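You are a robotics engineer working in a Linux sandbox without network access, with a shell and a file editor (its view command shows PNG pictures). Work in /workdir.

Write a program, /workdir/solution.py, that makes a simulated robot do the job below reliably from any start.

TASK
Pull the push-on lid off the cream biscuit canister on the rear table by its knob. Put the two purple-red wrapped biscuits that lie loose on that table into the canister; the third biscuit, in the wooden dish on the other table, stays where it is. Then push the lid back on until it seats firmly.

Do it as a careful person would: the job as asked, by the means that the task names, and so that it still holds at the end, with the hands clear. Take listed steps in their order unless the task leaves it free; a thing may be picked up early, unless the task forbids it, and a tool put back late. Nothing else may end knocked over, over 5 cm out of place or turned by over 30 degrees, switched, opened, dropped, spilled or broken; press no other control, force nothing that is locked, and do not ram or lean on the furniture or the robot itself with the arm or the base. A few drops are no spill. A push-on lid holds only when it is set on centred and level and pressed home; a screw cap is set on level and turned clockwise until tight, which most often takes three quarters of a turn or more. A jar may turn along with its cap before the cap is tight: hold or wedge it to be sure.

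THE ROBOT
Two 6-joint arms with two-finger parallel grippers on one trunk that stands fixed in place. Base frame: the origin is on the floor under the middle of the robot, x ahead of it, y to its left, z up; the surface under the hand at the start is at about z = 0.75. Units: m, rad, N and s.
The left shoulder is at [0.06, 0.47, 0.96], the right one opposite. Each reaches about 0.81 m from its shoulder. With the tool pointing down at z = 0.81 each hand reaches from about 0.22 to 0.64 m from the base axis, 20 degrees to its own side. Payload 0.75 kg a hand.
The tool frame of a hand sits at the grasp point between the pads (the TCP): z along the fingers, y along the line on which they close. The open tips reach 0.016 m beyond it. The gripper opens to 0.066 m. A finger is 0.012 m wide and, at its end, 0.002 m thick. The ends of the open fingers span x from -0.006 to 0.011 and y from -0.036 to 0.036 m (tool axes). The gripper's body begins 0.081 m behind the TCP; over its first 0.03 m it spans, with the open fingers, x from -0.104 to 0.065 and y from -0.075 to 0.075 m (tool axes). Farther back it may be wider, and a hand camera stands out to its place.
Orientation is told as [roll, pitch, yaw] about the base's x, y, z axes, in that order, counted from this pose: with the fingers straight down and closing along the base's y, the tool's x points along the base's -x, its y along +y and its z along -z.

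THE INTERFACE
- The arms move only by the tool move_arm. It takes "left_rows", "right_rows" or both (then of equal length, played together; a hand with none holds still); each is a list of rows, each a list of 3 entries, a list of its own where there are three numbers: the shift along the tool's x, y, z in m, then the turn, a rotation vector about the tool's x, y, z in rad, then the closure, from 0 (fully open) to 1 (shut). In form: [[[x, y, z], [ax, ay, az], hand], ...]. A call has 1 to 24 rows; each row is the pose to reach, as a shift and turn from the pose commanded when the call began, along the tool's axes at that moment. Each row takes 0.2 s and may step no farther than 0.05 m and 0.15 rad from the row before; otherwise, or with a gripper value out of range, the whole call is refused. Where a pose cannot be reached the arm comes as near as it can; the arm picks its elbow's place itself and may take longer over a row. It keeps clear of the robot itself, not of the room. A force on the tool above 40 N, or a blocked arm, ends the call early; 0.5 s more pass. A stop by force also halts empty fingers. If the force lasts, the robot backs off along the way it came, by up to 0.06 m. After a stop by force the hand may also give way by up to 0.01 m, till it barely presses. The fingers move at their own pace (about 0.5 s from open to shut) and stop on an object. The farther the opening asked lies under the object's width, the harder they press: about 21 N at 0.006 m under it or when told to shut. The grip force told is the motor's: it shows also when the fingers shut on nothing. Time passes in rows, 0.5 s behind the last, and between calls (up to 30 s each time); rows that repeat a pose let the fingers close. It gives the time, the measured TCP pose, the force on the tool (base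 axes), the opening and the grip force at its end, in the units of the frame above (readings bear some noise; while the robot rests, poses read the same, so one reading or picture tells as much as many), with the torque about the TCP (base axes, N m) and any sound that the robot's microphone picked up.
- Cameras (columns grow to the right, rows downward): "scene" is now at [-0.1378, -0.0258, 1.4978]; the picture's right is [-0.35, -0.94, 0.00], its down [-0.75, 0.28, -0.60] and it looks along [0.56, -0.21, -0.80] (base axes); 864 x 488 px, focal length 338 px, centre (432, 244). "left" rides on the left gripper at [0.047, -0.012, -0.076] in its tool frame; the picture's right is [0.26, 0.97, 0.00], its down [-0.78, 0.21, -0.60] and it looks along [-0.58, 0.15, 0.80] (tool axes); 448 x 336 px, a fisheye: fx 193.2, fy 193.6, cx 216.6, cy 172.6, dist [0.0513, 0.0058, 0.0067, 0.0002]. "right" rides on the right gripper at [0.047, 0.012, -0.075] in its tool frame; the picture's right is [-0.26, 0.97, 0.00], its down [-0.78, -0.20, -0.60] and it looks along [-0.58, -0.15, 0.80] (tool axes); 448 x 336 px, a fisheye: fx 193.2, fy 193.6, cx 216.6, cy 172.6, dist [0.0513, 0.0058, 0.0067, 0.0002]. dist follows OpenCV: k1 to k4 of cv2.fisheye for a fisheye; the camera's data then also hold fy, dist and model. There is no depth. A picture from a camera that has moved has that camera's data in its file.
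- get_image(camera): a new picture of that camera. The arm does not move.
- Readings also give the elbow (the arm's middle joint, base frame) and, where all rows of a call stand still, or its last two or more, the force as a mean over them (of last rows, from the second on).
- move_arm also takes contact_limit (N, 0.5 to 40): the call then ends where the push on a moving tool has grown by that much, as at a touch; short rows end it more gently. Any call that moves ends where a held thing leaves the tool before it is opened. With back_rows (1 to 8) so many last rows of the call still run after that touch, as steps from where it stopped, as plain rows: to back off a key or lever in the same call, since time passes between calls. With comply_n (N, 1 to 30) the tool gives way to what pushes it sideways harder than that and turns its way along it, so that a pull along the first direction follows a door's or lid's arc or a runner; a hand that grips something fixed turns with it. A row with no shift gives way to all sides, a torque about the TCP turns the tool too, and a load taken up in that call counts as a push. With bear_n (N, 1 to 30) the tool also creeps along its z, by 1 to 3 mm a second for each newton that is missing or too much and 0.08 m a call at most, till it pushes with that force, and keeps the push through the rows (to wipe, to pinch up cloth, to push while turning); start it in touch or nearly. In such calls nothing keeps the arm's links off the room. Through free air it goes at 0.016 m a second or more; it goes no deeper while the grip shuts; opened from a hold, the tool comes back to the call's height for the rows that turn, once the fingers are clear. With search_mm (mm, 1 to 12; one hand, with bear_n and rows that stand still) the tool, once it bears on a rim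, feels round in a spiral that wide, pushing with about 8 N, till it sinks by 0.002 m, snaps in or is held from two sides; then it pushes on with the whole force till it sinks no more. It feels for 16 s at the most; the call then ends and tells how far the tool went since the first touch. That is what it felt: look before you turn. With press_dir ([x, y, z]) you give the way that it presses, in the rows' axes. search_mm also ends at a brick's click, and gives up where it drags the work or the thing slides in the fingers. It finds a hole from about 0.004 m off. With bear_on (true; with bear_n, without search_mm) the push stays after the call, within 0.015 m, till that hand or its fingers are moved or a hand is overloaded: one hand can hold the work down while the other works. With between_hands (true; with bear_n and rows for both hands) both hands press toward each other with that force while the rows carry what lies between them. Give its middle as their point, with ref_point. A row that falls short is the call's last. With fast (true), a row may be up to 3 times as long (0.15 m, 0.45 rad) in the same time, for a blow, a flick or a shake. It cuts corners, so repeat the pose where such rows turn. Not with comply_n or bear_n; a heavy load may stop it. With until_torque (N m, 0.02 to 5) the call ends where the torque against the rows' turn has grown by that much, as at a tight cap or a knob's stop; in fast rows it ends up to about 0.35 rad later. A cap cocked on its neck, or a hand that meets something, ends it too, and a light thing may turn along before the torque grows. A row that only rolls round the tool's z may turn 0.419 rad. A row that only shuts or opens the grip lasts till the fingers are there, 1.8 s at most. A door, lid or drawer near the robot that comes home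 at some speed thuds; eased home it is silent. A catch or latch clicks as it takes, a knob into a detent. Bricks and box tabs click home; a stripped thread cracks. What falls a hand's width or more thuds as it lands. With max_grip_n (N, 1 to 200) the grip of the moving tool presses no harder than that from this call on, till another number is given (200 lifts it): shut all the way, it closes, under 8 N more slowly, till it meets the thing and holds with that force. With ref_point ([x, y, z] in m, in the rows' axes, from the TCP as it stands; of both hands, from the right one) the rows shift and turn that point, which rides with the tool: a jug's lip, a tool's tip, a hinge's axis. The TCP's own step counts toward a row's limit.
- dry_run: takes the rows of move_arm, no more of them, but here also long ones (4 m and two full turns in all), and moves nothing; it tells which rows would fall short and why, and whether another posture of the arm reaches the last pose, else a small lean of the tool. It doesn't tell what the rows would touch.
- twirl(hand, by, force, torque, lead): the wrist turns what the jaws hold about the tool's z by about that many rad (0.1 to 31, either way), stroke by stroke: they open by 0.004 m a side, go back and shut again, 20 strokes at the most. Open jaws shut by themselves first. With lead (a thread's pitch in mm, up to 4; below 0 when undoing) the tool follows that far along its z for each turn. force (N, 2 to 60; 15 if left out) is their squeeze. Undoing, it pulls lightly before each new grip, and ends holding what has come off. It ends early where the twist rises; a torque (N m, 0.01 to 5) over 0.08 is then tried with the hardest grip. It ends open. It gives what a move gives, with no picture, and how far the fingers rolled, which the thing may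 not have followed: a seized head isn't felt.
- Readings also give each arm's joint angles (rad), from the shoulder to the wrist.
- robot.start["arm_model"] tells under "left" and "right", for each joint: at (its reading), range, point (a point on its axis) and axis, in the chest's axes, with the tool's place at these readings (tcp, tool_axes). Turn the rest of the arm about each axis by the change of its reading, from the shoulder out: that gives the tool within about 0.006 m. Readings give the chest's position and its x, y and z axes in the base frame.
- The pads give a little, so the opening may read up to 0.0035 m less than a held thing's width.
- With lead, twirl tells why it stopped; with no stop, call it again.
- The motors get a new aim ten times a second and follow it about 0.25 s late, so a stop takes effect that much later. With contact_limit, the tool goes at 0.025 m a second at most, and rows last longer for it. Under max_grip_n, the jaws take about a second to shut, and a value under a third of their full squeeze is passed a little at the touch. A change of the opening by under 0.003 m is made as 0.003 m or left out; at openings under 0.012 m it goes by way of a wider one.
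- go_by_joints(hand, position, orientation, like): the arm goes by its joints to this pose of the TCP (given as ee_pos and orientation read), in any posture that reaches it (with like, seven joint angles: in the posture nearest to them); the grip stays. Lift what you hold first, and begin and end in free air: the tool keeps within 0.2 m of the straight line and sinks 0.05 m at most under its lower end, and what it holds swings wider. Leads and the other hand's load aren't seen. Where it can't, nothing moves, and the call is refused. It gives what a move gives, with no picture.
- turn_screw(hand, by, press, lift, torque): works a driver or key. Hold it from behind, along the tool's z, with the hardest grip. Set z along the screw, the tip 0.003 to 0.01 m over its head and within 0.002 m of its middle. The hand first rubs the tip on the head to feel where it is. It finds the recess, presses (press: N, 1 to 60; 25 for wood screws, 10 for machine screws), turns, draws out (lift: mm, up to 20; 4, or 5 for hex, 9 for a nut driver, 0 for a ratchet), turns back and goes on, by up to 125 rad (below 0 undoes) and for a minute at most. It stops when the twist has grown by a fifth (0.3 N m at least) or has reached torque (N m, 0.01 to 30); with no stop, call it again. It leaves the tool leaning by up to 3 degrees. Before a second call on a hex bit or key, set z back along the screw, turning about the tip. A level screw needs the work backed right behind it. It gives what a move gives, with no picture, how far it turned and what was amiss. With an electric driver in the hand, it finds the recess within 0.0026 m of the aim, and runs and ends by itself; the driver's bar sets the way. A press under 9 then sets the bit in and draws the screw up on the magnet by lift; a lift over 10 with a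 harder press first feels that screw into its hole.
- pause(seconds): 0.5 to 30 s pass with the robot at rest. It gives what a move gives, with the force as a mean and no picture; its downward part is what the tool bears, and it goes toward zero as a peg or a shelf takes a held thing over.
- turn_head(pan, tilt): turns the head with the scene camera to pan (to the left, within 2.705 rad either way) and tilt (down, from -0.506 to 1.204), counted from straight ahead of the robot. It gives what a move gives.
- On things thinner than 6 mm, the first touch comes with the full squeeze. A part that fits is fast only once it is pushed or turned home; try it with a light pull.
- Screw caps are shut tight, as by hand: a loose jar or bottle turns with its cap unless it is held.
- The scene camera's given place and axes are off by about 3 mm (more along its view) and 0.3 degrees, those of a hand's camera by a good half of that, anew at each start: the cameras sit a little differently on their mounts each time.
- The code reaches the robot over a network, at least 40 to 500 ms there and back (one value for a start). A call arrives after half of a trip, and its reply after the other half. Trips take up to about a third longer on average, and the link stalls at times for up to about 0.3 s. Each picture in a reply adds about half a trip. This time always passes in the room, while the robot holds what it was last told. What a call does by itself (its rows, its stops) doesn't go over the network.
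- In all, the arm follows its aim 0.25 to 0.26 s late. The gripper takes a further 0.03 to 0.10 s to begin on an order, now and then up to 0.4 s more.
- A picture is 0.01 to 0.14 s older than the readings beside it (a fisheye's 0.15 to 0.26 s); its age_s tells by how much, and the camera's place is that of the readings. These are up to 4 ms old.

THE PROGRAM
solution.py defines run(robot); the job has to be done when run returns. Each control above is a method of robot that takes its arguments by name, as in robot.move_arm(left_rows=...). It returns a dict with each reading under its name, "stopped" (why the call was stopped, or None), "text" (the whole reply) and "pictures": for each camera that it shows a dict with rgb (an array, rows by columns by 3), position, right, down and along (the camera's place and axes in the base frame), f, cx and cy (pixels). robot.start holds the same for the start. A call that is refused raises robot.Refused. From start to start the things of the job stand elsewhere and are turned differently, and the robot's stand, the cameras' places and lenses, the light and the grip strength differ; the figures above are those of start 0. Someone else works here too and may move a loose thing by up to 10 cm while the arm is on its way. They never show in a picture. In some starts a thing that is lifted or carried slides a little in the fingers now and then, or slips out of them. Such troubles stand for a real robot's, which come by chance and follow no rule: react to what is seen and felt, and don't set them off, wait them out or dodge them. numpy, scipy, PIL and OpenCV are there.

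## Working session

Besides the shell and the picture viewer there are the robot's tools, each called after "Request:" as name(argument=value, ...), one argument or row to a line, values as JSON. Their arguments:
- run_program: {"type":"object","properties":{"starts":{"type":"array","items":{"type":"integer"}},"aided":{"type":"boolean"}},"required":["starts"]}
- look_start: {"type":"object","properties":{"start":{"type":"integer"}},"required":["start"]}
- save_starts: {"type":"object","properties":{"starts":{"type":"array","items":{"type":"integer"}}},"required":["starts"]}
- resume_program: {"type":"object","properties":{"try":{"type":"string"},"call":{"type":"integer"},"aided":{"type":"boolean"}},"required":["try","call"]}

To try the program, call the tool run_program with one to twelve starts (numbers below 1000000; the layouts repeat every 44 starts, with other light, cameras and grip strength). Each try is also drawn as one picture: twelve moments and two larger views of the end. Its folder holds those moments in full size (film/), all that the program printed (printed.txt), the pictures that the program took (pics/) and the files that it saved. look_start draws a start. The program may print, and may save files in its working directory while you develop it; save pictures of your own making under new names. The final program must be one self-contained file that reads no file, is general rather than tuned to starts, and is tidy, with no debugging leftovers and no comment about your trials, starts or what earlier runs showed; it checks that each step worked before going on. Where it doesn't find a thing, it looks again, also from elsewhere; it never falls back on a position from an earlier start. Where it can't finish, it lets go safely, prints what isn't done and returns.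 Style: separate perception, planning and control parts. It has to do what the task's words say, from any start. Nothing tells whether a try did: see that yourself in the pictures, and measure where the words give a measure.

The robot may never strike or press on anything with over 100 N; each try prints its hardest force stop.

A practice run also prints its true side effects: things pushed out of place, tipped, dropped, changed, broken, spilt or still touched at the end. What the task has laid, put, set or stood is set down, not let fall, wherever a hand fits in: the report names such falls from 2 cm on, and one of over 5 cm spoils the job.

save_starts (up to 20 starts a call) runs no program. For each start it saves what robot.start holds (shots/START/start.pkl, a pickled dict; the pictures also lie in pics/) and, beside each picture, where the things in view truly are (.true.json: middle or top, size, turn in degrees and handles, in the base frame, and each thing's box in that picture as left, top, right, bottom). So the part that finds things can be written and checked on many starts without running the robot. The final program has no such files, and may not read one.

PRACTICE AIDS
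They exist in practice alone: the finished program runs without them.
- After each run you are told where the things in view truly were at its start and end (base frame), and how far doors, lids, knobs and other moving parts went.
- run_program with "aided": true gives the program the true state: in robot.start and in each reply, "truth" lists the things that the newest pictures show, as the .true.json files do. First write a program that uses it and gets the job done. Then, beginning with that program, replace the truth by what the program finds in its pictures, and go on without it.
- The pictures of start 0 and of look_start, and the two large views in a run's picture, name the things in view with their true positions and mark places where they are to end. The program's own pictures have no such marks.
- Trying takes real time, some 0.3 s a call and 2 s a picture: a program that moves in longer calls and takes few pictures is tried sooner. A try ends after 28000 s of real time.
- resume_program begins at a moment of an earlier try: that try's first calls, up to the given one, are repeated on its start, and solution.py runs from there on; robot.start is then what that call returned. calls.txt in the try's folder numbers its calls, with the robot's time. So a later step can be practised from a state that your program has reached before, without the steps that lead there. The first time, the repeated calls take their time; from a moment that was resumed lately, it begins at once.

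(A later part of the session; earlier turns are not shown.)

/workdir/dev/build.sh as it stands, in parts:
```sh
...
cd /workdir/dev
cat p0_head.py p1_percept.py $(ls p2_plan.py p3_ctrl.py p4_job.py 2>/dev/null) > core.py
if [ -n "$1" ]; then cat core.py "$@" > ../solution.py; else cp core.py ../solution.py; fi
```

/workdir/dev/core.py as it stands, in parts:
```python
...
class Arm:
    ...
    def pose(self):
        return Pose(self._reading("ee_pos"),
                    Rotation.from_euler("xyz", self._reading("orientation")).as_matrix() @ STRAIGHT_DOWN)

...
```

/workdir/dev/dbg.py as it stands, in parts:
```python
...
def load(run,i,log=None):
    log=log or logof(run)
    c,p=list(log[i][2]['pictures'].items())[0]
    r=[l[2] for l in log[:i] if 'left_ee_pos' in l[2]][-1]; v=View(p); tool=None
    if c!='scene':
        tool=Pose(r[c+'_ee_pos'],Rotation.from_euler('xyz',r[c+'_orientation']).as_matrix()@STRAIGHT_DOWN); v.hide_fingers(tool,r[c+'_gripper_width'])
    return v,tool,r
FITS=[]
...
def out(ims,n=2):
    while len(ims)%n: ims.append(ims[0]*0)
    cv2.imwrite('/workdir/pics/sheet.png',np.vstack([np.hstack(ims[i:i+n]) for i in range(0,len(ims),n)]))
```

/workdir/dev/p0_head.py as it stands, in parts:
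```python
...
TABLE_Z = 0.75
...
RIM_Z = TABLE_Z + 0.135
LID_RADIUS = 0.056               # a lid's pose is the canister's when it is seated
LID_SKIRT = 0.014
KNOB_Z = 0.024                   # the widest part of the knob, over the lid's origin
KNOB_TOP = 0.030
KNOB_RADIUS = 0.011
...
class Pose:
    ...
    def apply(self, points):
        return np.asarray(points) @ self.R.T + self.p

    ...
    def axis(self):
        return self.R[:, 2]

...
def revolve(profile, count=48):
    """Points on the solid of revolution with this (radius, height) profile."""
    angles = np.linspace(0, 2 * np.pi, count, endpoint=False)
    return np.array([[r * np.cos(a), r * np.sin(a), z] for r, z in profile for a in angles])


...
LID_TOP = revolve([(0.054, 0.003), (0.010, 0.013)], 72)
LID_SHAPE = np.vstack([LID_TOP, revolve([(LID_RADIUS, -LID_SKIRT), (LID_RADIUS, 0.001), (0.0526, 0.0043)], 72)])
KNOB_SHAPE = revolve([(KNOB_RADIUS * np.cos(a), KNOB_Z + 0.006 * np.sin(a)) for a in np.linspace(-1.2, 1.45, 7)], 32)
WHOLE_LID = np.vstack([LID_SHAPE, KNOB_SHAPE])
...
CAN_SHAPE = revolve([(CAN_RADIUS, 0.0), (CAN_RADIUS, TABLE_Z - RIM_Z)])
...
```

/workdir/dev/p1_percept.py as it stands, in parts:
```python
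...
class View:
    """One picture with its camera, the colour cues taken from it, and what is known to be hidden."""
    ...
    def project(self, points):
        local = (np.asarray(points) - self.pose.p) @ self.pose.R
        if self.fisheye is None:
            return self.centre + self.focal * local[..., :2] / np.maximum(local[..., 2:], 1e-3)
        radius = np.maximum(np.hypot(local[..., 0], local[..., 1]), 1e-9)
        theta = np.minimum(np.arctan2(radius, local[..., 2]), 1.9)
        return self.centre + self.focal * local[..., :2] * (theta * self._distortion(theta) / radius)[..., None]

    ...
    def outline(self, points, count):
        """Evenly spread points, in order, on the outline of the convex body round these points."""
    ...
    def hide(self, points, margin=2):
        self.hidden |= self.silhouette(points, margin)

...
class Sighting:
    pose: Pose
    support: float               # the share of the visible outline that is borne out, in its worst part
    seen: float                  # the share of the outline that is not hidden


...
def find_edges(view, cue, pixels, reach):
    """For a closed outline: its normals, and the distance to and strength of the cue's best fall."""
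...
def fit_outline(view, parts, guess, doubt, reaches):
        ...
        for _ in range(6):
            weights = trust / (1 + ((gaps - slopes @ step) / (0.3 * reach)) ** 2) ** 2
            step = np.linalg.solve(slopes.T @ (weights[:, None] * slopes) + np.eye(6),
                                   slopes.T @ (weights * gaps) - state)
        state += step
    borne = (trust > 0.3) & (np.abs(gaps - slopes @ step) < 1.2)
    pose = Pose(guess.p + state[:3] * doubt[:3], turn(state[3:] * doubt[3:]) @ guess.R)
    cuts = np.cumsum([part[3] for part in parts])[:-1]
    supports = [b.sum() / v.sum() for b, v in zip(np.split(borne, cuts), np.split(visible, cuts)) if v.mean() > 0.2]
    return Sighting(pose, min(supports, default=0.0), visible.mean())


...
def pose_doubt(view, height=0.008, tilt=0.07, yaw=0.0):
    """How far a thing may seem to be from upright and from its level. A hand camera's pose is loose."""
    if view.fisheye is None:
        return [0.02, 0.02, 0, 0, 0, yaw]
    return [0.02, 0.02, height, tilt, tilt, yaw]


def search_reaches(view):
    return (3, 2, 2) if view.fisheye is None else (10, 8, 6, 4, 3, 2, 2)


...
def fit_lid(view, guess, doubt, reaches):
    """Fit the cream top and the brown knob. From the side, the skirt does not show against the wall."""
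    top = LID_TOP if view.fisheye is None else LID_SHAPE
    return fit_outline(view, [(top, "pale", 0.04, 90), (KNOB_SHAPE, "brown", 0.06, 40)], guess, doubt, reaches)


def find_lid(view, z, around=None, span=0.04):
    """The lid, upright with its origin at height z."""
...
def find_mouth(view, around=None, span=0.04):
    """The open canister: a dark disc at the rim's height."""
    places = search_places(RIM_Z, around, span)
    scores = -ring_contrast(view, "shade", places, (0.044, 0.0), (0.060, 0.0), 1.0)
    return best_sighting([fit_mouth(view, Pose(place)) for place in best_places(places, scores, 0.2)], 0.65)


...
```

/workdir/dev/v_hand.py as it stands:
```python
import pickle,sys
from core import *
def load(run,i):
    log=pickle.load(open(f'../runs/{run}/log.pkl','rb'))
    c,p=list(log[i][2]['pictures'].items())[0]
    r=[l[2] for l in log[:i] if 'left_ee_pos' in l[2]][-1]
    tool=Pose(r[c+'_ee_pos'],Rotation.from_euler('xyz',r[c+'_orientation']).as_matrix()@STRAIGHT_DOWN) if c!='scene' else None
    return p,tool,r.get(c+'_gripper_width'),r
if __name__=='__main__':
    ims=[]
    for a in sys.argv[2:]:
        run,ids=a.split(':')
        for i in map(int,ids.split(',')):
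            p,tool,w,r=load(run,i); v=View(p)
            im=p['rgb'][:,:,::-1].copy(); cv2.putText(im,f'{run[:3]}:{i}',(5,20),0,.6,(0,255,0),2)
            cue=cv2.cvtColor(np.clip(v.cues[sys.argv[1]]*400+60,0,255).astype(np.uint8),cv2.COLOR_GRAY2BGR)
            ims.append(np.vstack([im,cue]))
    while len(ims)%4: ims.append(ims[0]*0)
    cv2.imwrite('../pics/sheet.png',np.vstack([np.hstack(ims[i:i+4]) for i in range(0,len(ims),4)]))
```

```bash
cd /workdir/dev && cat p3_ctrl.py && cat p4_job.py
```

```text
# ======================================================================================
# Control
# ======================================================================================

class Setback(Exception):
    """A step did not work out."""


class Link:
    """The robot and its newest readings."""

    def __init__(self, robot):
        self.robot = robot
        self.readings = robot.start
        self.sounds = ""

    def call(self, name, **arguments):
        reply = getattr(self.robot, name)(**arguments)
        if "left_ee_pos" in reply:
            self.readings = reply
        self.sounds += str(reply.get("heard") or "")
        return reply

    def look(self, camera):
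        return View(self.call("get_image", camera=camera)["pictures"][camera])


class Arm:
    """Moves one arm so that its readings, not merely its commands, arrive at a pose.

    A soft joint rests short of its aim by a sag and by its friction. Both are added to the
    aim, and what error is left after a free move is learnt for each way of turning.
    """

    FRICTION = np.array([0.0025, 0.014, 0.0075, 0.004, 0.004, 0.004])
    ROWS = 24

    def __init__(self, link, side):
        self.link, self.side = link, side
        self.mirror = np.array([1, 1, 1, 1, 1, 1] if side == "right" else [-1, 1, 1, -1, 1, -1])
        self.command = self.pose
        self.command_known = False
        self.closure = float(np.clip(1 - self.opening / FULL_OPENING, 0, 1))
        self.load, self.load_width = NO_LOAD, None
        self.trim = {1: np.zeros(6), -1: np.zeros(6)}

    def _reading(self, name):
        return self.link.readings[f"{self.side}_{name}"]

    @property
    def pose(self):
        return Pose(self._reading("ee_pos"),
                    Rotation.from_euler("xyz", self._reading("orientation")).as_matrix() @ STRAIGHT_DOWN)

    @property
    def joints(self):
        return solve_joints(self.side, self.pose)

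    @property
    def opening(self):
        return self._reading("gripper_width")

    def _sag(self, joints):
        elbow, wrist, tool = arm_chain(self.side, joints)
        upper, fore, hand = np.diff([SHOULDERS[self.side], elbow, wrist, tool.p], axis=0) @ heading(joints[0])
        return np.array([0, -0.043 * (1.35 * upper + fore + 0.4 * hand), -0.021 * (fore + 0.4 * hand), 0, -0.003, 0])

    def _aims(self, path):
        """The aims that bring the joints along a path, and the way each joint is turning at its end."""
        last = self.joints
        lag = solve_joints(self.side, self.command) - last - self._sag(last)
        way = np.clip((lag - (self.trim[1] + self.trim[-1]) / 2) / self.FRICTION, -1, 1)
        aims = []
        for joints in path:
            way = np.clip(way + (joints - last) / 0.001, -1, 1)
            trim = (self.trim[1] * (1 + way) + self.trim[-1] * (1 - way)) / 2
            aims.append(tool_pose(self.side, joints + self._sag(joints) + way * self.FRICTION + trim))
            last = joints
        return aims, way

    def _send(self, aims, hold, **options):
        """Run through these commanded poses; returns why the robot stopped early, if it did."""
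        poses = []
        for start, end in zip([self.command] + aims, aims):
            step = max(np.linalg.norm(end.p - start.p) / 0.048,
                       np.linalg.norm(turn_vector(start.R.T @ end.R)) / 0.145)
            poses += [start.towards(end, k / (int(step) + 1)) for k in range(1, int(step) + 2)]
        poses += [poses[-1]] * hold
        for first in range(0, len(poses), self.ROWS):
            batch = poses[first:first + self.ROWS]
            steps = [self.command.inverse() @ pose for pose in batch]
            rows = [[step.p.tolist(), turn_vector(step.R).tolist(), self.closure] for step in steps]
            stopped = self.link.call("move_arm", **{f"{self.side}_rows": rows}, **options)["stopped"]
            if stopped:
                self.command, self.command_known = self.pose, False
                return stopped
            self.command = batch[-1]
        return None

    def _follow(self, path, free, hold=2, **options):
        start = self.joints
        aims, way = self._aims(path)
        stopped = self._send(aims, hold, **options)
        if stopped and free:
            raise Setback(f"the {self.side} arm was stopped ({stopped})")
        if free and self.command_known:
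            error = np.clip(path[-1] - self.joints, -0.01, 0.01)
            far = np.abs(path[-1] - start) > 0.02
            for sign in (1, -1):
                learnt = error * np.where(way * sign > 0.99, 1.0, np.where(far, 0.5, 0.0))
                self.trim[sign] = np.clip(self.trim[sign] + learnt, -0.02, 0.02)
        return stopped

    def _anchor(self):
        """In free air: give an absolute command, since all other moves count from the last one."""
        if not self.command_known or self._reading("joint angles")[5] < 0:
            joints = self.joints
            self.command = tool_pose(self.side, joints + self._sag(joints))
            self.link.call("go_by_joints", hand=self.side, position=self.command.p.tolist(),
                           orientation=Rotation.from_matrix(self.command.R @ STRAIGHT_DOWN).as_euler("xyz").tolist(),
                           like=np.insert(joints * self.mirror, 2, 0.0).tolist())
            self.command_known = True

    def move(self, *targets, speed=0.12, free=True, **options):
        """Go along straight lines through these poses. Unless `free`, the hand may touch things."""
        path = []
        for start, end in zip((self.pose,) + targets, targets):
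            turning = np.linalg.norm(turn_vector(start.R.T @ end.R))
            count = int(max(np.linalg.norm(end.p - start.p) / (0.2 * speed), turning / speed)) + 1
            path += [solve_joints(self.side, start.towards(end, k / count)) for k in range(1, count + 1)]
        if path[-1][2] < STRETCHED:
            raise Setback(f"a pose is out of the {self.side} arm's reach")
        return self._follow(path, free, **options)

    def settle(self, target, tolerance=0.0015, speed=0.12):
        """Go straight to a pose in free air and work off what error is left."""
        for _ in range(4):
            self.move(target, speed=speed)
            if np.linalg.norm(self.pose.p - target.p) < tolerance:
                break

    def relax(self):
        """Stop pushing on whatever the hand touches."""
        joints = self.joints
        self._send([tool_pose(self.side, joints + self._sag(joints) + (self.trim[1] + self.trim[-1]) / 2)], hold=1)

    def lower(self, start, depth, step=0.004):
        """Go down from a pose in small steps until something holds the hand up; tells whether it did."""
        for sunk in np.arange(step, depth + step / 2, step):
            if self.move(start.raised(-sunk), speed=0.03, free=False) or self.pose.p[2] > start.p[2] - sunk + 0.0035:
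                self.relax()
                return True
        return False

    def rise(self):
        """Go up until the hand and its load are clear of everything on the table."""
        height = TRAVEL_Z - lowest(self.pose, self.load)
        if height > 0.02:
            self.move(lifted(self.side, self.pose, min(height, 0.09)), aloft(self.side, self.pose, self.load))

    def _travel(self, joints):
        self.rise()
        self._anchor()
        if np.abs(joints - self.joints).max() > 0.03:
            self._follow(travel_path(self.side, self.joints, joints, self.load), free=True)

    def go_over(self, tool):
        self._travel(solve_joints(self.side, aloft(self.side, tool, self.load)))

    def park(self):
        self._travel(PARKED)

    def set_opening(self, opening, force=200):
        self.closure = float(np.clip(1 - opening / FULL_OPENING, 0, 1))
        self._send([self.command], hold=2, max_grip_n=force)

    def grip(self, load, width, force=200):
        """Shut the fingers on a thing of this width; `load` is its shape in the tool frame."""
        self.set_opening(0.0, force)
        self.load, self.load_width = load, width
        self.check_grip()

    def check_grip(self):
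        if not -0.006 < self.opening - self.load_width < 0.012:
            raise Setback(f"the {self.side} hand does not hold what it should")

    def release(self, opening):
        self.set_opening(opening)
        self.load, self.load_width = NO_LOAD, None

    def look(self):
        view = self.link.look(self.side)
        view.hide_fingers(self.pose, self.opening)
        return view

    def hide_in(self, view):
        """Mark the arm, the hand and the load as hidden in the head camera's view."""
        elbow, wrist, tool = arm_chain(self.side, self.joints)
        for ends in ((SHOULDERS[self.side], elbow), (elbow, wrist)):
            view.hide(np.vstack([end + box_points([-0.05] * 3, [0.05] * 3) for end in ends]))
        for part in filter(len, (HAND_BODY, finger_points(FULL_OPENING), self.load)):
            view.hide(tool.apply(part), 6)


# ======================================================================================
# The job
# ======================================================================================

BISCUIT_COUNT = 2
BISCUIT_GRIP_N = 10


class Job:
    """Looks at the table, takes the step that is due, and looks again."""

    def __init__(self, robot):
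        self.link = Link(robot)
        self.arms = {side: Arm(self.link, side) for side in SIDES}
        self.world = None
        self.found_biscuits = []         # those that only a hand camera has shown
        self.stowed = 0
        self.seated = False

    # ---- looking ----

    def survey(self):
        for arm in self.arms.values():
            arm.park()
        for pan, tilt in ((0.0, 0.95), (0.25, 0.85), (-0.25, 1.05)):
            if np.abs(np.subtract(self.link.readings["head pan, tilt"], (pan, tilt))).max() > 0.02:
                self.link.call("turn_head", pan=pan, tilt=tilt)
                self.link.call("pause", seconds=0.5)
            self.world = read_scene(self.link.look("scene"), self.found_biscuits)
            if self.world:
                return
        raise Setback("the canister is not in sight")

    def search_biscuit(self):
        """Look over the table with the hand cameras, first where the head camera sees badly."""
        canister = self.world.canister.p
        places = self.world.hints[:3] + [canister + [0.15, 0, 0]]
        places += [np.array([x, y, TABLE_Z]) for y in (0.3, 0.1, -0.1, -0.3) for x in (0.35, 0.6)]
        for place in places:
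            side, pose = lookout(self.world, place)
            self.take(side).go_over(pose)
            self.arms[side].settle(pose, tolerance=0.01)
            view = self.arms[side].look()
            view.hide(self.world.canister.apply(CAN_SHAPE))
            self.found_biscuits = [sighting.pose for sighting in find_biscuits(view, place, 0.2)][:1]
            if self.found_biscuits:
                return
        raise Setback("a biscuit is not in sight")

    def check_canister(self):
        """Make sure with the head camera, as far as the arm lets it see, that the canister has stayed."""
        view = self.link.look("scene")
        for arm in self.arms.values():
            arm.hide_in(view)
        known = self.world.canister
        sighting = fit_mouth(view, known)
        if sighting.seen > 0.3 and (sighting.support < 0.5 or flat_distance(sighting.pose.p, known.p) > 0.004):
            raise Setback("the canister has moved")

    def home_in(self, arm, thing, grip, heights, find):
        """Come down over a thing and find it anew at each height, as the arm's own readings have it."""
        for height in heights:
            arm.settle(lifted(arm.side, thing @ grip, height))
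            view = arm.look()
            if len(arm.load):
                view.hide(arm.pose.apply(arm.load), 6)
            sighting = find(view, thing)
            if sighting is None or flat_distance(sighting.pose.p, thing.p) > 0.035:
                raise Setback("a thing is not where it was seen")
            thing = sighting.pose
        return thing

    # ---- handling ----

    def take(self, side):
        """The arm on this side, with the other one out of its way."""
        for other in self.arms.values():
            if other.side != side:
                other.park()
        return self.arms[side]

    def pick_lid(self, grasp):
        """Grip the knob and return the lid's pose in the tool frame."""
        arm, lid = self.take(grasp.side), self.world.lid
        arm.set_opening(KNOB_OPENING)
        arm.go_over(lid @ grasp.grip)
        lid = self.home_in(arm, lid, grasp.grip, (0.07, 0.025),
                           lambda view, near: find_lid(view, near.p[2], near.p))
        target = lid @ grasp.grip
        arm.settle(target.raised(0.004), speed=0.04)
        arm.move(target, speed=0.02, free=False)
        held = arm.pose.inverse() @ lid
        arm.grip(held.apply(WHOLE_LID), 2 * KNOB_RADIUS)
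        return held

    def put_down(self, arm, tool, opening):
        arm.go_over(tool)
        arm.check_grip()
        arm.move(lifted(arm.side, tool, 0.09), tool.raised(0.024))
        arm.lower(tool.raised(0.024), 0.05)
        arm.release(opening)
        arm.rise()

    def open_canister(self):
        move = plan_opening(self.world)
        if move is None:
            raise Setback("no way was found to take the lid off")
        self.pick_lid(move.fetch)
        arm = self.arms[move.fetch.side]
        start = arm.pose
        self.link.sounds = ""
        arm.move(start.raised(0.02), speed=0.015, free=False)
        arm.move(start.raised(0.04), speed=0.04, free=False)
        arm.check_grip()
        self.put_down(arm, Pose(move.place) @ move.leave.grip, KNOB_OPENING)

    def pick_biscuit(self, biscuit, grasp):
        def find(view, near):
            for sighting in find_biscuits(view, near.p):
                turned = (sighting.pose.yaw - near.yaw + np.pi / 2) % np.pi - np.pi / 2
                if abs(turned) < 0.3:
                    ends_swapped = sighting.pose.R[:, 0] @ near.R[:, 0] < 0
                    return Sighting(sighting.pose @ Pose([0, 0, 0], rot_z(np.pi * ends_swapped)), 1, 1)
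            return None

        arm = self.take(grasp.side)
        arm.set_opening(BISCUIT_OPENING)
        arm.go_over(biscuit @ grasp.grip)
        self.check_canister()
        self.found_biscuits = []
        biscuit = self.home_in(arm, biscuit, grasp.grip, (0.10, 0.035), find)
        target = biscuit @ grasp.grip
        arm.settle(target.raised(0.018), speed=0.05)
        arm.move(target, speed=0.025, free=False)
        if arm.pose.p[2] > target.p[2] + 0.002:
            arm.relax()
        arm.grip(grasp.grip.inverse().apply(BISCUIT_SHAPE), BISCUIT[1], BISCUIT_GRIP_N)
        arm.move(arm.pose.raised(0.03), speed=0.05, free=False)
        arm.check_grip()
        return arm

    def insert(self, arm, grip):
        """Hang the held biscuit into the canister and let it go."""
        arm.go_over(self.world.canister @ grip)
        arm.check_grip()
        mouth = self.home_in(arm, self.world.canister, grip, (0.125, 0.05),
                             lambda view, near: find_mouth(view, near.p))
        target = Pose(mouth.p) @ grip
        arm.settle(target.raised(0.04), speed=0.05)
        arm.lower(target.raised(0.04), 0.04, step=0.01)
        arm.check_grip()
        arm.release(RELEASE_OPENING)
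        self.stowed += 1
        self.link.call("pause", seconds=0.5)
        arm.move(arm.pose.raised(0.05), speed=0.05, free=False)
        arm.rise()

    def move_biscuit(self):
        planner = BiscuitPlanner(self.world)
        for plan in (planner.direct, planner.relay):
            moves = [(plan(biscuit), biscuit) for biscuit in self.world.biscuits]
            moves = [(move, biscuit) for move, biscuit in moves if move]
            if moves:
                move, biscuit = min(moves, key=lambda pair: pair[0].cost)
                break
        else:
            raise Setback("no way was found to take a biscuit")
        arm = self.pick_biscuit(biscuit, move.fetch)
        if move.insertion:
            self.insert(arm, move.insertion.grip)
        else:
            self.put_down(arm, move.place @ move.fetch.grip, BISCUIT_OPENING)
```

```bash
cd /workdir/dev && cat dwrap.py d_fill.py dbg.py show.py t_lidmc.py t_scene.py
```

```text
# ---------------- development wrapper ----------------
import pickle, time, traceback
np.set_printoptions(precision=4, suppress=True, linewidth=170)
class Logged:
    def __init__(s, robot):
        s._r = robot; s.start = robot.start; s.Refused = robot.Refused; s.log = [('start', {}, robot.start)]; s.last = robot.start
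    def __getattr__(s, name):
        def f(**k):
            r = getattr(s._r, name)(**k)
            s.log.append((name, k, r))
            if 'left_ee_pos' in r: s.last = r
            if r.get('stopped') or r.get('heard'): note(name, 'stopped:', r.get('stopped'), 'heard:', r.get('heard'))
            return r
        return f
    def save(s):
        pickle.dump(s.log, open('log.pkl', 'wb'))
        pickle.dump(LAGS, open('lags.pkl', 'wb'))
        open('notes.txt', 'w').write('\n'.join(NOTES) + '\n')
LAGS = []; NOTES = []; ROBOT = None
def note(*a): NOTES.append(f'{len(ROBOT.log) - 1:3d} ' + ' '.join(map(str, a)))
def mm(v): return np.round(np.asarray(v) * 1000, 1)
def truth(name):
    return [t for t in ROBOT.last.get('truth', []) if t['name'] == name]
def tstate():
    return ' '.join(f"{t['name'][:3]}{t['centre']}t{t['tilt']}" for n in ('biscuit canister', 'lid', 'wrapped biscuit') for t in truth(n) if t['centre'][0] < .9)
_follow0 = Arm._follow
def _follow1(self, path, free, **o):
    st = self.joints; aims, way = self._aims(path)
    r = _follow0(self, path, free, **o)
    if self.command_known:
        LAGS.append(dict(i=len(ROBOT.log) - 1, side=self.side, free=free, start=st, target=path[-1], cmd=solve_joints(self.side, self.command), meas=self.joints, way=way, n=len(path),
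                         wrench=np.r_[self._reading('wrist_force'), self._reading('ft_torque')], err=self.pose.p - tool_pose(self.side, path[-1]).p))
    return r
Arm._follow = _follow1
def spy(owner, name, show=None):
    f = getattr(owner, name) if owner else globals()[name]
    def g(*a, **k):
        if not show: note('>', name, tstate())
        r = f(*a, **k)
        if show: note(name, show(r, *a))
        return r
    setattr(owner, name, g) if owner else globals().__setitem__(name, g)
def sg(s): return 'None' if s is None else f'{s.pose.p} tilt{np.degrees(s.pose.axis[:2]).round(1)} yaw{np.degrees(s.pose.yaw):.0f} sup{s.support:.2f} seen{s.seen:.2f}'
spy(None, 'find_lid', lambda r, v, *a: ('S ' if v.fisheye is None else 'H ') + sg(r))
spy(None, 'find_mouth', lambda r, v, *a: ('S ' if v.fisheye is None else 'H ') + sg(r))
spy(None, 'find_biscuits', lambda r, v, *a: ('S ' if v.fisheye is None else 'H ') + ' | '.join(map(sg, r)))
spy(Arm, 'lower', lambda r, s, st, *a: f'{r} sunk {mm(st.p - s.pose.p)} {tstate()}')
spy(Arm, 'check_grip', lambda r, s: f'{s.opening}')
for n in ('open_canister', 'pick_biscuit', 'insert', 'put_down', 'search_biscuit', 'close_canister', 'survey'):
    if hasattr(Job, n): spy(Job, n)
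_init0 = Setback.__init__
def _init1(self, *a): note('SETBACK', *a); _init0(self, *a)
Setback.__init__ = _init1
main = globals().get('run')
def run(robot):
    global ROBOT
    ROBOT = robot = Logged(robot)
    try:
        main(robot)
    except Exception:
        print(traceback.format_exc()[-900:])
    finally:
        robot.save()
def main(robot):
    job = Job(robot)
    job.survey(); job.open_canister()
    for _ in range(6):
        job.survey()
        if job.stowed == 2: break
        job.move_biscuit() if job.world.biscuits else job.search_biscuit()
import sys,core
from core import *
from show import logof
np.set_printoptions(precision=4,suppress=True,linewidth=150)
def load(run,i,log=None):
    log=log or logof(run)
    c,p=list(log[i][2]['pictures'].items())[0]
    r=[l[2] for l in log[:i] if 'left_ee_pos' in l[2]][-1]; v=View(p); tool=None
    if c!='scene':
        tool=Pose(r[c+'_ee_pos'],Rotation.from_euler('xyz',r[c+'_orientation']).as_matrix()@STRAIGHT_DOWN); v.hide_fingers(tool,r[c+'_gripper_width'])
    return v,tool,r
FITS=[]
_f=core.fit_outline
def fo(view,parts,*a):
    s=_f(view,parts,*a); FITS.append((view,parts,s)); return s
core.fit_outline=fo
def draw(fit,k=2,cue=False):
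    v,parts,s=fit
    im=v.rgb[:,:,::-1].astype(np.uint8) if not cue else cv2.cvtColor(np.clip((v.cues[cue]-np.percentile(v.cues[cue],5))*400,0,255).astype(np.uint8),cv2.COLOR_GRAY2BGR)
    im=cv2.resize(im,None,fx=k,fy=k,interpolation=cv2.INTER_CUBIC)
    for sh,c,least,n in parts:
        px=v.project(v.outline(s.pose.apply(sh),n)); nn,g,st,vis=find_edges(v,c,px,2)
        for u,gg,ss,vv in zip(px,g,st,vis):
            col=(128,128,128) if not vv else (0,0,255) if ss<.8*least else (0,255,255) if abs(gg)>1.2 else (255,0,0)
            cv2.circle(im,(int((u[0]+.5)*k),int((u[1]+.5)*k)),2 if k>1 else 1,col,-1)
    cs,_=cv2.findContours(cv2.resize(v.hidden,None,fx=k,fy=k),cv2.RETR_LIST,cv2.CHAIN_APPROX_NONE); cv2.drawContours(im,cs,-1,(0,255,0),1)
    cv2.putText(im,f'{s.support:.2f}',(5,20),0,.6,(0,255,0),2)
    return im
def out(ims,n=2):
    while len(ims)%n: ims.append(ims[0]*0)
    cv2.imwrite('/workdir/pics/sheet.png',np.vstack([np.hstack(ims[i:i+n]) for i in range(0,len(ims),n)]))
import pickle,sys,numpy as np,cv2,glob
def logof(run):
    return pickle.load(open(glob.glob(f'/workdir/runs/{run}*/log.pkl')[0] if '_' not in run else f'/workdir/runs/{run}/log.pkl','rb'))
if __name__=='__main__':
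    ims=[]
    for a in sys.argv[1:]:
        run,ids=a.split(':'); log=logof(run)
        if ids=='h': ids=[i for i,l in enumerate(log) if l[0]=='get_image' and l[1]['camera']!='scene']
        elif ids=='s': ids=[i for i,l in enumerate(log) if l[0]=='get_image' and l[1]['camera']=='scene']
        else: ids=map(int,ids.split(','))
        for i in ids:
            c,p=list(log[i][2]['pictures'].items())[0]; im=p['rgb'][:,:,::-1]
            if c=='scene': im=im[50:386,208:656]
            im=im.copy(); cv2.putText(im,f'{run}:{i}',(5,20),0,.6,(0,255,0),2); ims.append(im)
    n=min(4,len(ims))
    while len(ims)%n: ims.append(ims[0]*0)
    cv2.imwrite('/workdir/pics/sheet.png',np.vstack([np.hstack(ims[i:i+n]) for i in range(0,len(ims),n)]))
from dbg import *
rng=np.random.default_rng(0)
cases=[('016',13,[.3286,.044,.8903]),('016',17,[.3306,.042,.8915]),('004_start0',13,[.3294,.029,.8944]),('004_start0',7,[.3332,.0293,.88]),('005_start0',24,[.3313,.0327,.9382]),('004_start0',3,[.337,.026,.881])]
for run,i,p in cases:
    v,t,r=load(run,i); R=[]; bad=[]
    for k in range(30):
        g=np.array(p)+rng.normal(size=3)*[.008,.008,.007]; FITS.clear()
        s=find_lid(v,g[2],g)
        if s: R.append(np.r_[s.pose.p*1000,np.degrees(s.pose.axis[:2]),s.support])
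        else: bad.append((((g-p)*1000).round().tolist(),[round(float(f[2].support),2) for f in FITS]))
    R=np.array(R); print(run,i,len(R),R.mean(0).round(1),R.std(0).round(2),bad[:3])
import pickle,json,time,sys
from core import *
np.set_printoptions(precision=0,suppress=True)
D=pickle.load(open('survey.pkl','rb'))
for s in sorted(D):
    pic,th=D[s]
    t0=time.time(); v=View(pic); L=find_lid(v,RIM_Z)
    lid=[t for t in th if t['name']=='lid'][0]
    o=f'{s} '+('nolid' if L is None else f"{(L.pose.p-lid['centre'])[:2]*1000} {L.support:.2f}")
    if L: v.hide(np.vstack([L.pose.apply(CAN_SHAPE),L.pose.apply(LID_SHAPE),L.pose.apply(KNOB_SHAPE)]),1)
    for b in find_biscuits(v):
        t=min([t for t in th if 'wrapped' in t['name']],key=lambda t:flat_distance(t['centre'],b.pose.p))
        o+=f" | {(b.pose.p-t['centre'])[:2]*1000} {(np.degrees(b.pose.yaw)-t['yaw']+90)%180-90:.0f} {b.support:.2f} {b.seen:.1f}"
    print(o,'%.1fs'%(time.time()-t0))
```

```bash
cd /workdir/dev && cat cal_lid.py && python - <<'E'
from dbg import *
ims=[]
for run,i,p in [('016',13,[.3286,.044,.8903]),('016',17,[.3306,.042,.8915]),('004_start0',13,[.3294,.029,.8944]),('004_start0',7,[.3332,.0293,.88])]:
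    v,t,r=load(run,i)
    px=v.project(np.array(p)+[0,0,.024])
    x,y=int(px[0]),int(px[1])
    im=v.rgb[max(y-50,0):y+50,x-50:x+50,::-1].astype(np.uint8)
    ims.append(cv2.resize(im,(500,500),interpolation=cv2.INTER_CUBIC))
out(ims,4)
E
```

```text
from v_hand import *
import core
from scipy.optimize import minimize
np.set_printoptions(precision=4,suppress=True)
V=[]
for run,ids in (('004_start0',(3,5,7,10,13)),('005_start0',(5,7,9,24,27))):
    for i in ids:
        p,tool,w,r=load(run,i); v=View(p); v.hide_fingers(tool,w)
        lid=[t for t in r['truth'] if t['name']=='lid'][0]
        L=find_lid(v,lid['centre'][2]-.008,lid['centre'])
        if L is None: print('none',run,i); continue
        V.append((v,L.pose,tool,lid))
def shapes(x):
    kr,kz,kh,sz,sr=x
    a=np.linspace(-1.2,1.45,7)
    return revolve([(0.056,-0.014),(0.056,sz),(0.056-sr*.3,sz+sr*.7),(0.056-sr,sz+sr),(0.01,0.013)],96), revolve(list(zip(kr*np.cos(a),kz+kh*np.sin(a))),48)
def cost(x,show=False):
    A,B=shapes(x*1e-3); c=0
    for v,P,tool,lid in V:
        parts=[(A,'pale',.05,90),(B,'brown',.08,30)]
        S=fit_outline(v,parts,P,pose_doubt(v),(4,3,2,2)); cc=[]
        for sh,cue,le,n in parts:
            nn,g,st,vis=find_edges(v,cue,v.project(v.outline(S.pose.apply(sh),n)),3)
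            ok=st>le; cc.append(np.mean(np.minimum(g[ok]**2,1)))
        c+=sum(cc)
        if show: print(S.pose.p-lid['centre']+[0,0,.008],np.degrees(S.pose.axis[:2]).round(1),round(S.support,2),np.sqrt(cc).round(2),(tool.inverse()@S.pose).p)
    return c/len(V)
x0=np.array([11,25,4.8,0,6.])
print(cost(x0,True))
r=minimize(cost,x0,method='Nelder-Mead',options=dict(maxfev=150,initial_simplex=np.vstack([x0,x0+np.diag([.5,2,1,2,2])])))
print(r.x,cost(r.x,True))
```

View /workdir/pics/sheet.png

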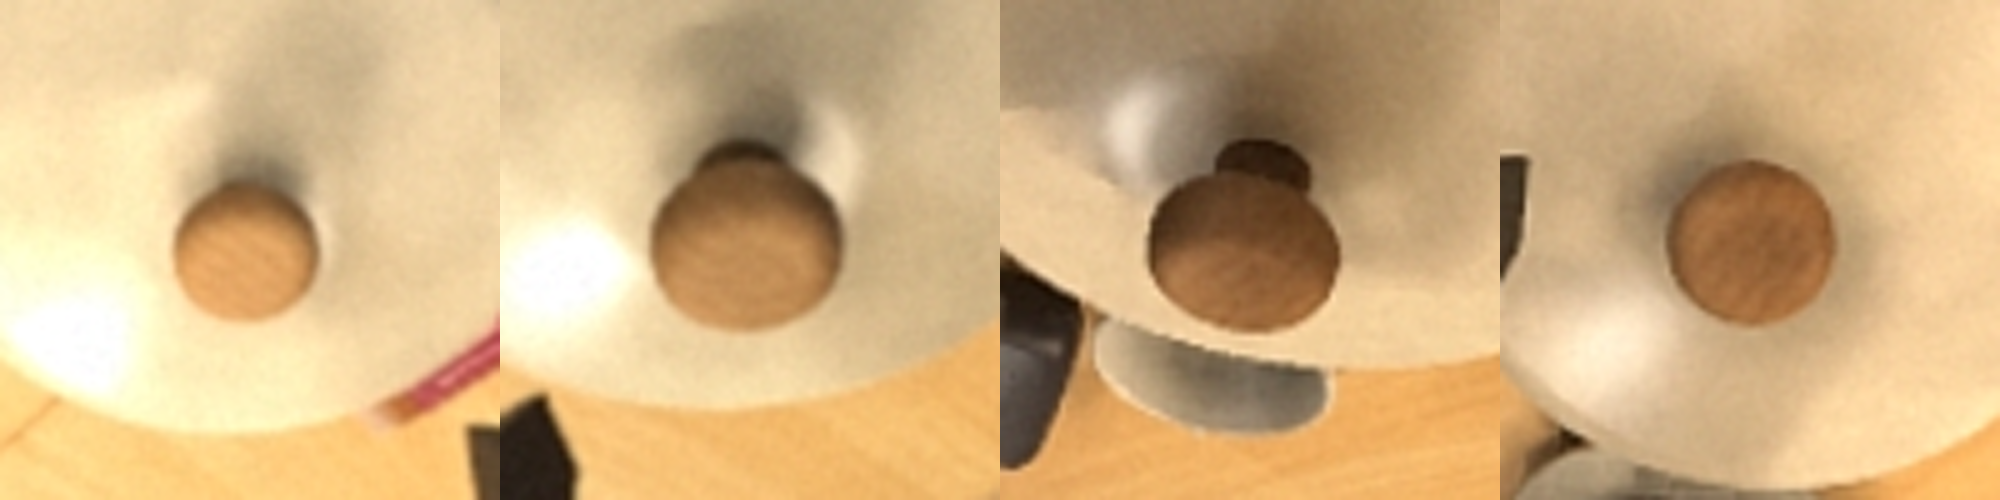

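```bash
cd /workdir/dev && cat > cal_knob.py <<'E'
from dbg import *
from scipy.optimize import minimize
cases=[('016',13,[.3286,.044,.8903]),('016',17,[.3306,.042,.8915]),('004_start0',13,[.3294,.029,.8944]),('004_start0',7,[.3332,.0293,.88]),('005_start0',24,[.3313,.0327,.9382]),('004_start0',3,[.337,.026,.881]),('004_start0',10,[.331,.029,.888])]
V=[]
for run,i,p in cases:
    v,t,r=load(run,i); s=fit_lid(v,Pose(p),pose_doubt(v),search_reaches(v)); V.append((v,s.pose)); print(s.pose.p,s.support)
def shapes(x):
    kr,kz,kh,e,sz,sr=x
    a=np.linspace(-1.3,1.5,11); e=e*200
    return revolve([(0.056,-0.014),(0.056,sz),(0.056-sr*.3,sz+sr*.7),(0.056-sr,sz+sr),(0.01,0.013)],96), revolve(list(zip(kr*np.cos(a)**e,kz+kh*np.sign(a)*np.abs(np.sin(a))**e)),48)
def cost(x,show=False):
    A,B=shapes(x*1e-3); c=0
    for v,P in V:
        parts=[(A,'pale',.04,90),(B,'brown',.06,40)]
        S=_fo(v,parts,P,pose_doubt(v),(4,3,2,2)); cc=[]
        for sh,cue,le,n in parts:
            nn,g,st,vis=find_edges(v,cue,v.project(v.outline(S.pose.apply(sh),n)),3)
            ok=st>le; cc.append(np.mean(np.minimum(g[ok]**2,1)))
        c+=sum(cc)
        if show: print(S.pose.p,np.degrees(S.pose.axis[:2]).round(1),round(S.support,2),np.sqrt(cc).round(2))
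    return c/len(V)
import dbg; _fo=dbg._f
x0=np.array([11,24,6,5,1,3.4])
print(cost(x0,True))
r=minimize(cost,x0,method='Nelder-Mead',options=dict(maxfev=260,initial_simplex=np.vstack([x0,x0+np.diag([.5,1.5,1,-1,1.5,1.5])])))
print(r.x,cost(r.x,True))
E
time python cal_knob.py
```

```text
[0.3285 0.044  0.8903] 0.925
[0.3306 0.042  0.8916] 0.775
[0.3288 0.0288 0.8955] 0.5
[0.334  0.029  0.8789] 0.9466666666666667
[0.3321 0.0324 0.9383] 0.5625
[0.3377 0.0256 0.8805] 0.9397590361445783
[0.3268 0.0286 0.8918] 0.525
[0.3287 0.0442 0.8902] [ 1.8 -2. ] 0.88 [0.44 0.52]
[0.3304 0.042  0.8915] [ 2.3 -1.9] 0.72 [0.55 0.54]
[0.3287 0.0288 0.8954] [-2.4  1.6] 0.55 [0.56 0.71]
[0.334  0.029  0.8785] [-3.   0.6] 0.96 [0.21 0.38]
[0.3321 0.0324 0.9377] [-0.5 -0.3] 0.56 [0.32 0.51]
[0.3377 0.0256 0.8803] [-3.3  0.9] 0.94 [0.33 0.2 ]
[0.3266 0.0285 0.8918] [-3.6  3.9] 0.52 [0.63 0.69]
0.49101407445793094
[0.3284 0.0439 0.89  ] [ 1.2 -3. ] 0.97 [0.43 0.32]
[0.3302 0.0416 0.8909] [ 1.  -2.7] 0.85 [0.47 0.42]
[0.3291 0.0286 0.8948] [-3.2  1.8] 0.82 [0.48 0.3 ]
[0.3339 0.0291 0.8786] [-3.4  1. ] 0.96 [0.24 0.15]
[0.3319 0.0327 0.9374] [-1.8  0.4] 0.73 [0.37 0.2 ]
[0.3377 0.0256 0.8805] [-3.6  1.3] 0.95 [0.33 0.18]
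[0.3272 0.0282 0.8912] [-4.4  3.9] 0.64 [0.59 0.28]
[10.8355 24.8867  5.9069  3.8417  0.5353  3.7114] 0.2611484143828137
real	0m19.917s
user	0m19.280s
sys	0m0.124s
```

```bash
cd /workdir/dev && python - <<'E'
import re
s=open('p0_head.py').read()
s=s.replace("KNOB_Z = 0.024 ","KNOB_Z = 0.025 ").replace("KNOB_TOP = 0.030","KNOB_TOP = 0.031")
s=s.replace("KNOB_SHAPE = revolve([(KNOB_RADIUS * np.cos(a), KNOB_Z + 0.006 * np.sin(a)) for a in np.linspace(-1.2, 1.45, 7)], 32)",
"KNOB_SHAPE = revolve([(r, KNOB_Z + side * z) for side in (-1, 1)\n                      for r, z in ((0.0108, 0.001), (0.0102, 0.0029), (0.0082, 0.0046), (0.005, 0.0056))], 32)")
s=s.replace("(LID_RADIUS, 0.001), (0.0526, 0.0043)], 72)","(LID_RADIUS, 0.0006), (0.0549, 0.0031), (0.0523, 0.0043)], 72)")
open('p0_head.py','w').write(s)
s=open('p1_percept.py').read()
s=s.replace("""    supports = [b.sum() / v.sum() for b, v in zip(np.split(borne, cuts), np.split(visible, cuts)) if v.mean() > 0.2]
    return Sighting(pose, min(supports, default=0.0), visible.mean())""",
"""    supports = [b.sum() / max(v.sum(), 0.3 * len(v)) for b, v in zip(np.split(borne, cuts), np.split(visible, cuts))]
    return Sighting(pose, min(np.mean(supports), min(supports) + 0.1), visible.mean())""")
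s=s.replace("# the share of the visible outline that is borne out, in its worst part","# the share of the visible outline that is borne out, with its worst part in mind")
open('p1_percept.py','w').write(s)
E
./build.sh dwrap.py d_fill.py && python t_lidmc.py && python t_scene.py
```

```text
016 13 30 [328.4  43.8 890.    1.1  -3.    1. ] [0.01 0.02 0.02 0.01 0.01 0.  ] []
016 17 30 [330.2  41.6 890.8   0.8  -2.8   0.9] [0.04 0.03 0.04 0.02 0.   0.  ] []
004_start0 13 30 [329.   28.7 894.9  -3.2   1.8   0.9] [0.01 0.01 0.01 0.   0.   0.  ] []
004_start0 7 30 [333.9  29.2 878.5  -3.5   1.1   1. ] [0.   0.   0.01 0.   0.   0.  ] []
005_start0 24 29 [331.9  32.7 937.3  -1.8   0.5   0.8] [0.   0.   0.01 0.01 0.02 0.01] [([8.0, 6.0, 14.0], [0.25, 0.2])]
004_start0 3 30 [337.6  25.7 880.6  -3.6   1.4   1. ] [0.01 0.   0.04 0.01 0.01 0.  ] []
0 [-4. -5.] 1.00 | [-1. -5.] -0 1.00 1.0 | [-1. -5.] -1 0.99 1.0 1.8s
1 [-6. -1.] 0.90 | [-5. -1.] 2 1.00 1.0 | [-4.  1.] 1 1.00 1.0 0.6s
2 [-6.  1.] 0.88 | [-2.  3.] -1 1.00 1.0 | [-1. -1.] 1 0.99 1.0 0.5s
3 [ 6. -1.] 0.90 | [ 4. -2.] -1 1.00 1.0 | [6. 1.] -0 0.97 1.0 0.5s
4 [-4.  2.] 0.92 | [-0.  1.] 0 1.00 1.0 | [-1.  1.] 0 1.00 1.0 0.5s
5 [11. -1.] 0.94 | [ 8. -1.] 0 1.00 1.0 | [ 7. -4.] 1 0.96 1.0 0.6s
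6 [-3.  2.] 0.90 | [-2.  4.] 1 1.00 1.0 | [-3. -0.] -3 0.97 1.0 0.7s
7 [ 3. -2.] 0.97 | [ 3. -4.] 0 1.00 1.0 | [ 3. -1.] -1 1.00 1.0 0.6s
8 [4. 1.] 0.95 | [ 6. -0.] 2 1.00 1.0 | [3. 1.] 2 1.00 1.0 0.9s
9 [-3.  4.] 0.87 | [-2.  3.] 0 0.99 1.0 | [-0.  5.] 1 1.00 1.0 0.7s
10 [2. 4.] 0.87 | [-0.  4.] 0 1.00 1.0 | [4. 8.] -0 1.00 1.0 0.7s
11 [-6. -6.] 0.92 | [-5. -7.] -1 1.00 1.0 | [-6. -7.] -1 1.00 1.0 0.6s
12 [ 4. -2.] 0.89 | [ 7. -3.] 1 0.99 1.0 | [ 3. -6.] -2 0.97 1.0 0.6s
13 [-6. -0.] 0.87 | [-5. -1.] 3 1.00 1.0 | [-6. -1.] -0 1.00 1.0 0.6s
14 [5. 0.] 0.89 | [ 5. -0.] 2 1.00 1.0 | [8. 1.] 0 0.99 1.0 0.5s
15 [-2.  3.] 0.88 | [1. 3.] 1 0.95 1.0 | [1. 3.] -1 1.00 1.0 0.5s
16 [ 3. -1.] 0.92 | [ 1. -2.] 1 1.00 1.0 | [ 5. -1.] 0 1.00 1.0 0.7s
17 [-3.  3.] 0.95 | [-0.  4.] -0 1.00 1.0 | [-4.  7.] 1 1.00 1.0 0.6s
18 [-3. -4.] 0.91 | [ 1. -5.] -0 1.00 1.0 | [ 0. -5.] -0 1.00 1.0 0.5s
19 [ 7. -0.] 0.92 | [ 7. -3.] 1 1.00 1.0 | [6. 2.] -0 0.97 1.0 0.5s
20 [-5.  6.] 0.95 | [-3.  6.] -0 0.99 1.0 | [-2.  6.] 0 0.96 1.0 0.6s
21 [-4.  1.] 0.95 | [-2.  0.] 0 1.00 1.0 | [-2.  1.] 0 1.00 1.0 0.6s
22 [1. 2.] 0.92 | [-1.  2.] -1 1.00 1.0 | [4. 4.] -1 0.88 0.5 0.6s
23 [4. 3.] 0.95 | [3. 2.] -2 1.00 1.0 | [6. 5.] -0 0.96 1.0 0.5s
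24 [ 1. -0.] 0.89 | [0. 2.] 1 0.86 1.0 | [-0.  0.] -1 1.00 1.0 0.6s
25 [ 9. -1.] 0.96 | [ 9. -2.] 0 1.00 1.0 | [9. 1.] 1 1.00 1.0 0.5s
26 [-4.  0.] 0.83 | [-2. -1.] 2 0.99 1.0 | [-3. -0.] -0 1.00 1.0 0.5s
27 [-1.  7.] 0.94 | [0. 9.] 0 1.00 1.0 | [-1.  7.] -1 0.99 1.0 0.5s
28 [8. 5.] 0.98 | [10.  3.] -0 1.00 1.0 | [10.  7.] 0 1.00 1.0 0.6s
29 [-1.  0.] 0.78 | [ 2. -1.] 1 1.00 1.0 0.7s
30 [-3. -0.] 0.94 | [-2.  1.] -2 1.00 1.0 | [-2. -1.] -0 1.00 1.0 0.6s
31 [ 7. -1.] 0.92 | [ 8. -4.] -1 1.00 1.0 | [6. 1.] 1 1.00 1.0 0.7s
```

```bash
cd /workdir/dev && cat > t_false.py <<'E'
from dbg import *
import pickle
D=pickle.load(open('survey.pkl','rb')); o=[]
for s in sorted(D):
    pic,th=D[s]; v=View(pic); L=find_lid(v,RIM_Z)
    v.hide(np.vstack([L.pose.apply(CAN_SHAPE),L.pose.apply(WHOLE_LID)]),2)
    r=[]
    for f in (lambda: find_lid(v,RIM_Z),lambda: find_lid(v,TABLE_Z+LID_SKIRT),lambda: find_mouth(View(pic))):
        FITS.clear(); f(); r.append(max([round(float(x[2].support),2) for x in FITS if x[2].seen>.25],default=0))
    o.append(r)
print(np.array(o).T)
E
python t_false.py
```

```text
[[0.4  0.52 0.6  0.54 0.49 0.56 0.61 0.56 0.55 0.33 0.4  0.47 0.35 0.55 0.23 0.49 0.53 0.4  0.47 0.59 0.43 0.44 0.39 0.39 0.52 0.33 0.55 0.43 0.3
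  0.54 0.59 0.52]
 [0.34 0.43 0.4  0.44 0.5  0.32 0.38 0.4  0.36 0.3  0.35 0.34 0.44 0.36 0.41 0.32 0.29 0.38 0.44 0.57 0.34 0.45 0.39 0.46 0.47 0.38 0.33 0.34 0.31
  0.48 0.39 0.37]
 [0.26 0.34 0.34 0.3  0.43 0.33 0.32 0.33 0.27 0.37 0.33 0.34 0.4  0.38 0.34 0.38 0.38 0.38 0.53 0.32 0.35 0.37 0.37 0.29 0.37 0.36 0.3  0.33 0.33
  0.36 0.32 0.36]]
```

Request:
run_program(
  starts=[0],
  aided=true,
)

```text
start 0: the program ran to its end; ended at 87 s after 53 calls; force stops 0; side effects: biscuit is still touched; picture: runs/017_start0/film.png
truly, at the start (base frame, m): biscuit canister middle [0.333, 0.039, 0.817], turned 61.0 degrees; wrapped biscuit middle [0.313, -0.195, 0.758], turned -47.0 degrees; wrapped biscuit middle [0.356, 0.191, 0.758], turned -179.0 degrees; lid middle [0.333, 0.039, 0.893], turned 61.0 degrees; coffee cup middle [0.453, -0.133, 0.783], turned -55.0 degrees; saucer middle [0.446, -0.123, 0.76], turned 90.0 degrees; glasses case lid middle [0.438, -0.278, 0.779], turned to -0.0 degrees (shut 0.0, open 95.0); glasses case middle [0.438, -0.278, 0.759], turned 114.0 degrees
truly, at the end (base frame, m): biscuit canister middle [0.333, 0.039, 0.817], turned 61.0 degrees; wrapped biscuit middle [0.313, -0.195, 0.758], turned -47.0 degrees; wrapped biscuit middle [0.339, 0.043, 0.954], turned 157.0 degrees; coffee cup middle [0.453, -0.133, 0.783], turned -55.0 degrees; saucer middle [0.446, -0.123, 0.76], turned 90.0 degrees; glasses case lid middle [0.438, -0.278, 0.779], turned to -0.0 degrees (shut 0.0, open 95.0); glasses case middle [0.438, -0.278, 0.759], turned 114.0 degrees; lid middle [0.593, -0.398, 0.772], turned 6.0 degrees
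truly, parts that move: glasses case lid turns from 0 (shut) to 95 (open) degrees: -0 at the start, -0 to -0 on the way, -0 at the end
Traceback (most recent call last):
  File "solution.py", line 1292, in run
    main(robot)
    ~~~~^^^^^^^
  File "solution.py", line 1303, in main
    job.move_biscuit() if job.world.biscuits else job.search_biscuit()
    ~~~~~~~~~~~~~~~~^^
  File "solution.py", line 1229, in move_biscuit
    self.insert(arm, move.insertion.grip)
    ~~~~~~~~~~~^^^^^^^^^^^^^^^^^^^^^^^^^^
  File "solution.py", line 1272, in g
    r = f(*a, **k)
  File "solution.py", line 1205, in insert
    mouth = self.home_in(arm, self.world.canister, grip, (0.125, 0.05),
  File "solution.py", line 1128, in home_in
    raise Setback("a thing is not where it was seen")
<run_path>.Setback: a thing is not where it was seen
```

```bash
cd /workdir/dev && cat ../runs/017_start0/notes.txt | cut -c1-230 && python show.py 017:h
```

```text
  0 > survey bis[0.333, 0.039, 0.817]t0 lid[0.333, 0.039, 0.893]t0 wra[0.313, -0.195, 0.758]t0 wra[0.356, 0.191, 0.758]t0
  7 find_mouth S None
  7 find_lid S [0.3292 0.0342 0.885 ] tilt[0. 0.] yaw0 sup0.99 seen1.00
  7 find_biscuits S [ 0.3115 -0.2     0.758 ] tilt[0. 0.] yaw133 sup1.00 seen1.00 | [0.3548 0.1856 0.758 ] tilt[0. 0.] yaw-0 sup0.99 seen1.00
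  7 > open_canister bis[0.333, 0.039, 0.817]t0 wra[0.313, -0.195, 0.758]t0 wra[0.356, 0.191, 0.758]t0
 12 find_lid H [0.3288 0.0439 0.89  ] tilt[ 1.  -3.1] yaw0 sup0.94 seen0.88
 14 find_lid H [0.3304 0.0418 0.8902] tilt[ 0.7 -2.8] yaw0 sup0.87 seen0.82
 17 check_grip 0.02
 18 move_arm stopped: None heard: pop
 19 check_grip 0.02
 19 > put_down bis[0.333, 0.039, 0.817]t0 lid[0.334, 0.038, 0.932]t0 wra[0.313, -0.195, 0.758]t0 wra[0.356, 0.191, 0.758]t0
 21 check_grip 0.0198
 29 lower True sunk [-0.7  1.6 19.8] bis[0.333, 0.039, 0.817]t0 lid[0.593, -0.399, 0.774]t2 wra[0.313, -0.195, 0.758]t0 wra[0.356, 0.191, 0.758]t0
 31 > survey bis[0.333, 0.039, 0.817]t0 lid[0.593, -0.398, 0.772]t0 wra[0.313, -0.195, 0.758]t0 wra[0.356, 0.191, 0.758]t0
 33 find_mouth S [0.3302 0.0325 0.885 ] tilt[0. 0.] yaw0 sup0.78 seen1.00
 33 find_lid S [ 0.5881 -0.4034  0.764 ] tilt[0. 0.] yaw0 sup0.96 seen1.00
 33 find_biscuits S [ 0.3114 -0.1998  0.758 ] tilt[0. 0.] yaw133 sup1.00 seen1.00 | [0.3549 0.1855 0.758 ] tilt[0. 0.] yaw0 sup0.99 seen1.00
 33 > pick_biscuit bis[0.333, 0.039, 0.817]t0 lid[0.593, -0.398, 0.772]t0 wra[0.313, -0.195, 0.758]t0 wra[0.356, 0.191, 0.758]t0
 39 find_biscuits H [0.3618 0.1856 0.752 ] tilt[-5.6  0.3] yaw0 sup1.00 seen1.00
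 44 find_biscuits H [0.3572 0.1855 0.753 ] tilt[-7.8 -0.3] yaw0 sup0.99 seen1.00
 47 check_grip 0.0335
 48 check_grip 0.0335
 48 > insert bis[0.333, 0.039, 0.817]t0 lid[0.593, -0.398, 0.772]t0 wra[0.313, -0.195, 0.758]t0 wra[0.356, 0.19, 0.784]t1
 50 check_grip 0.0335
 53 find_mouth H None
 53 SETBACK a thing is not where it was seen
```

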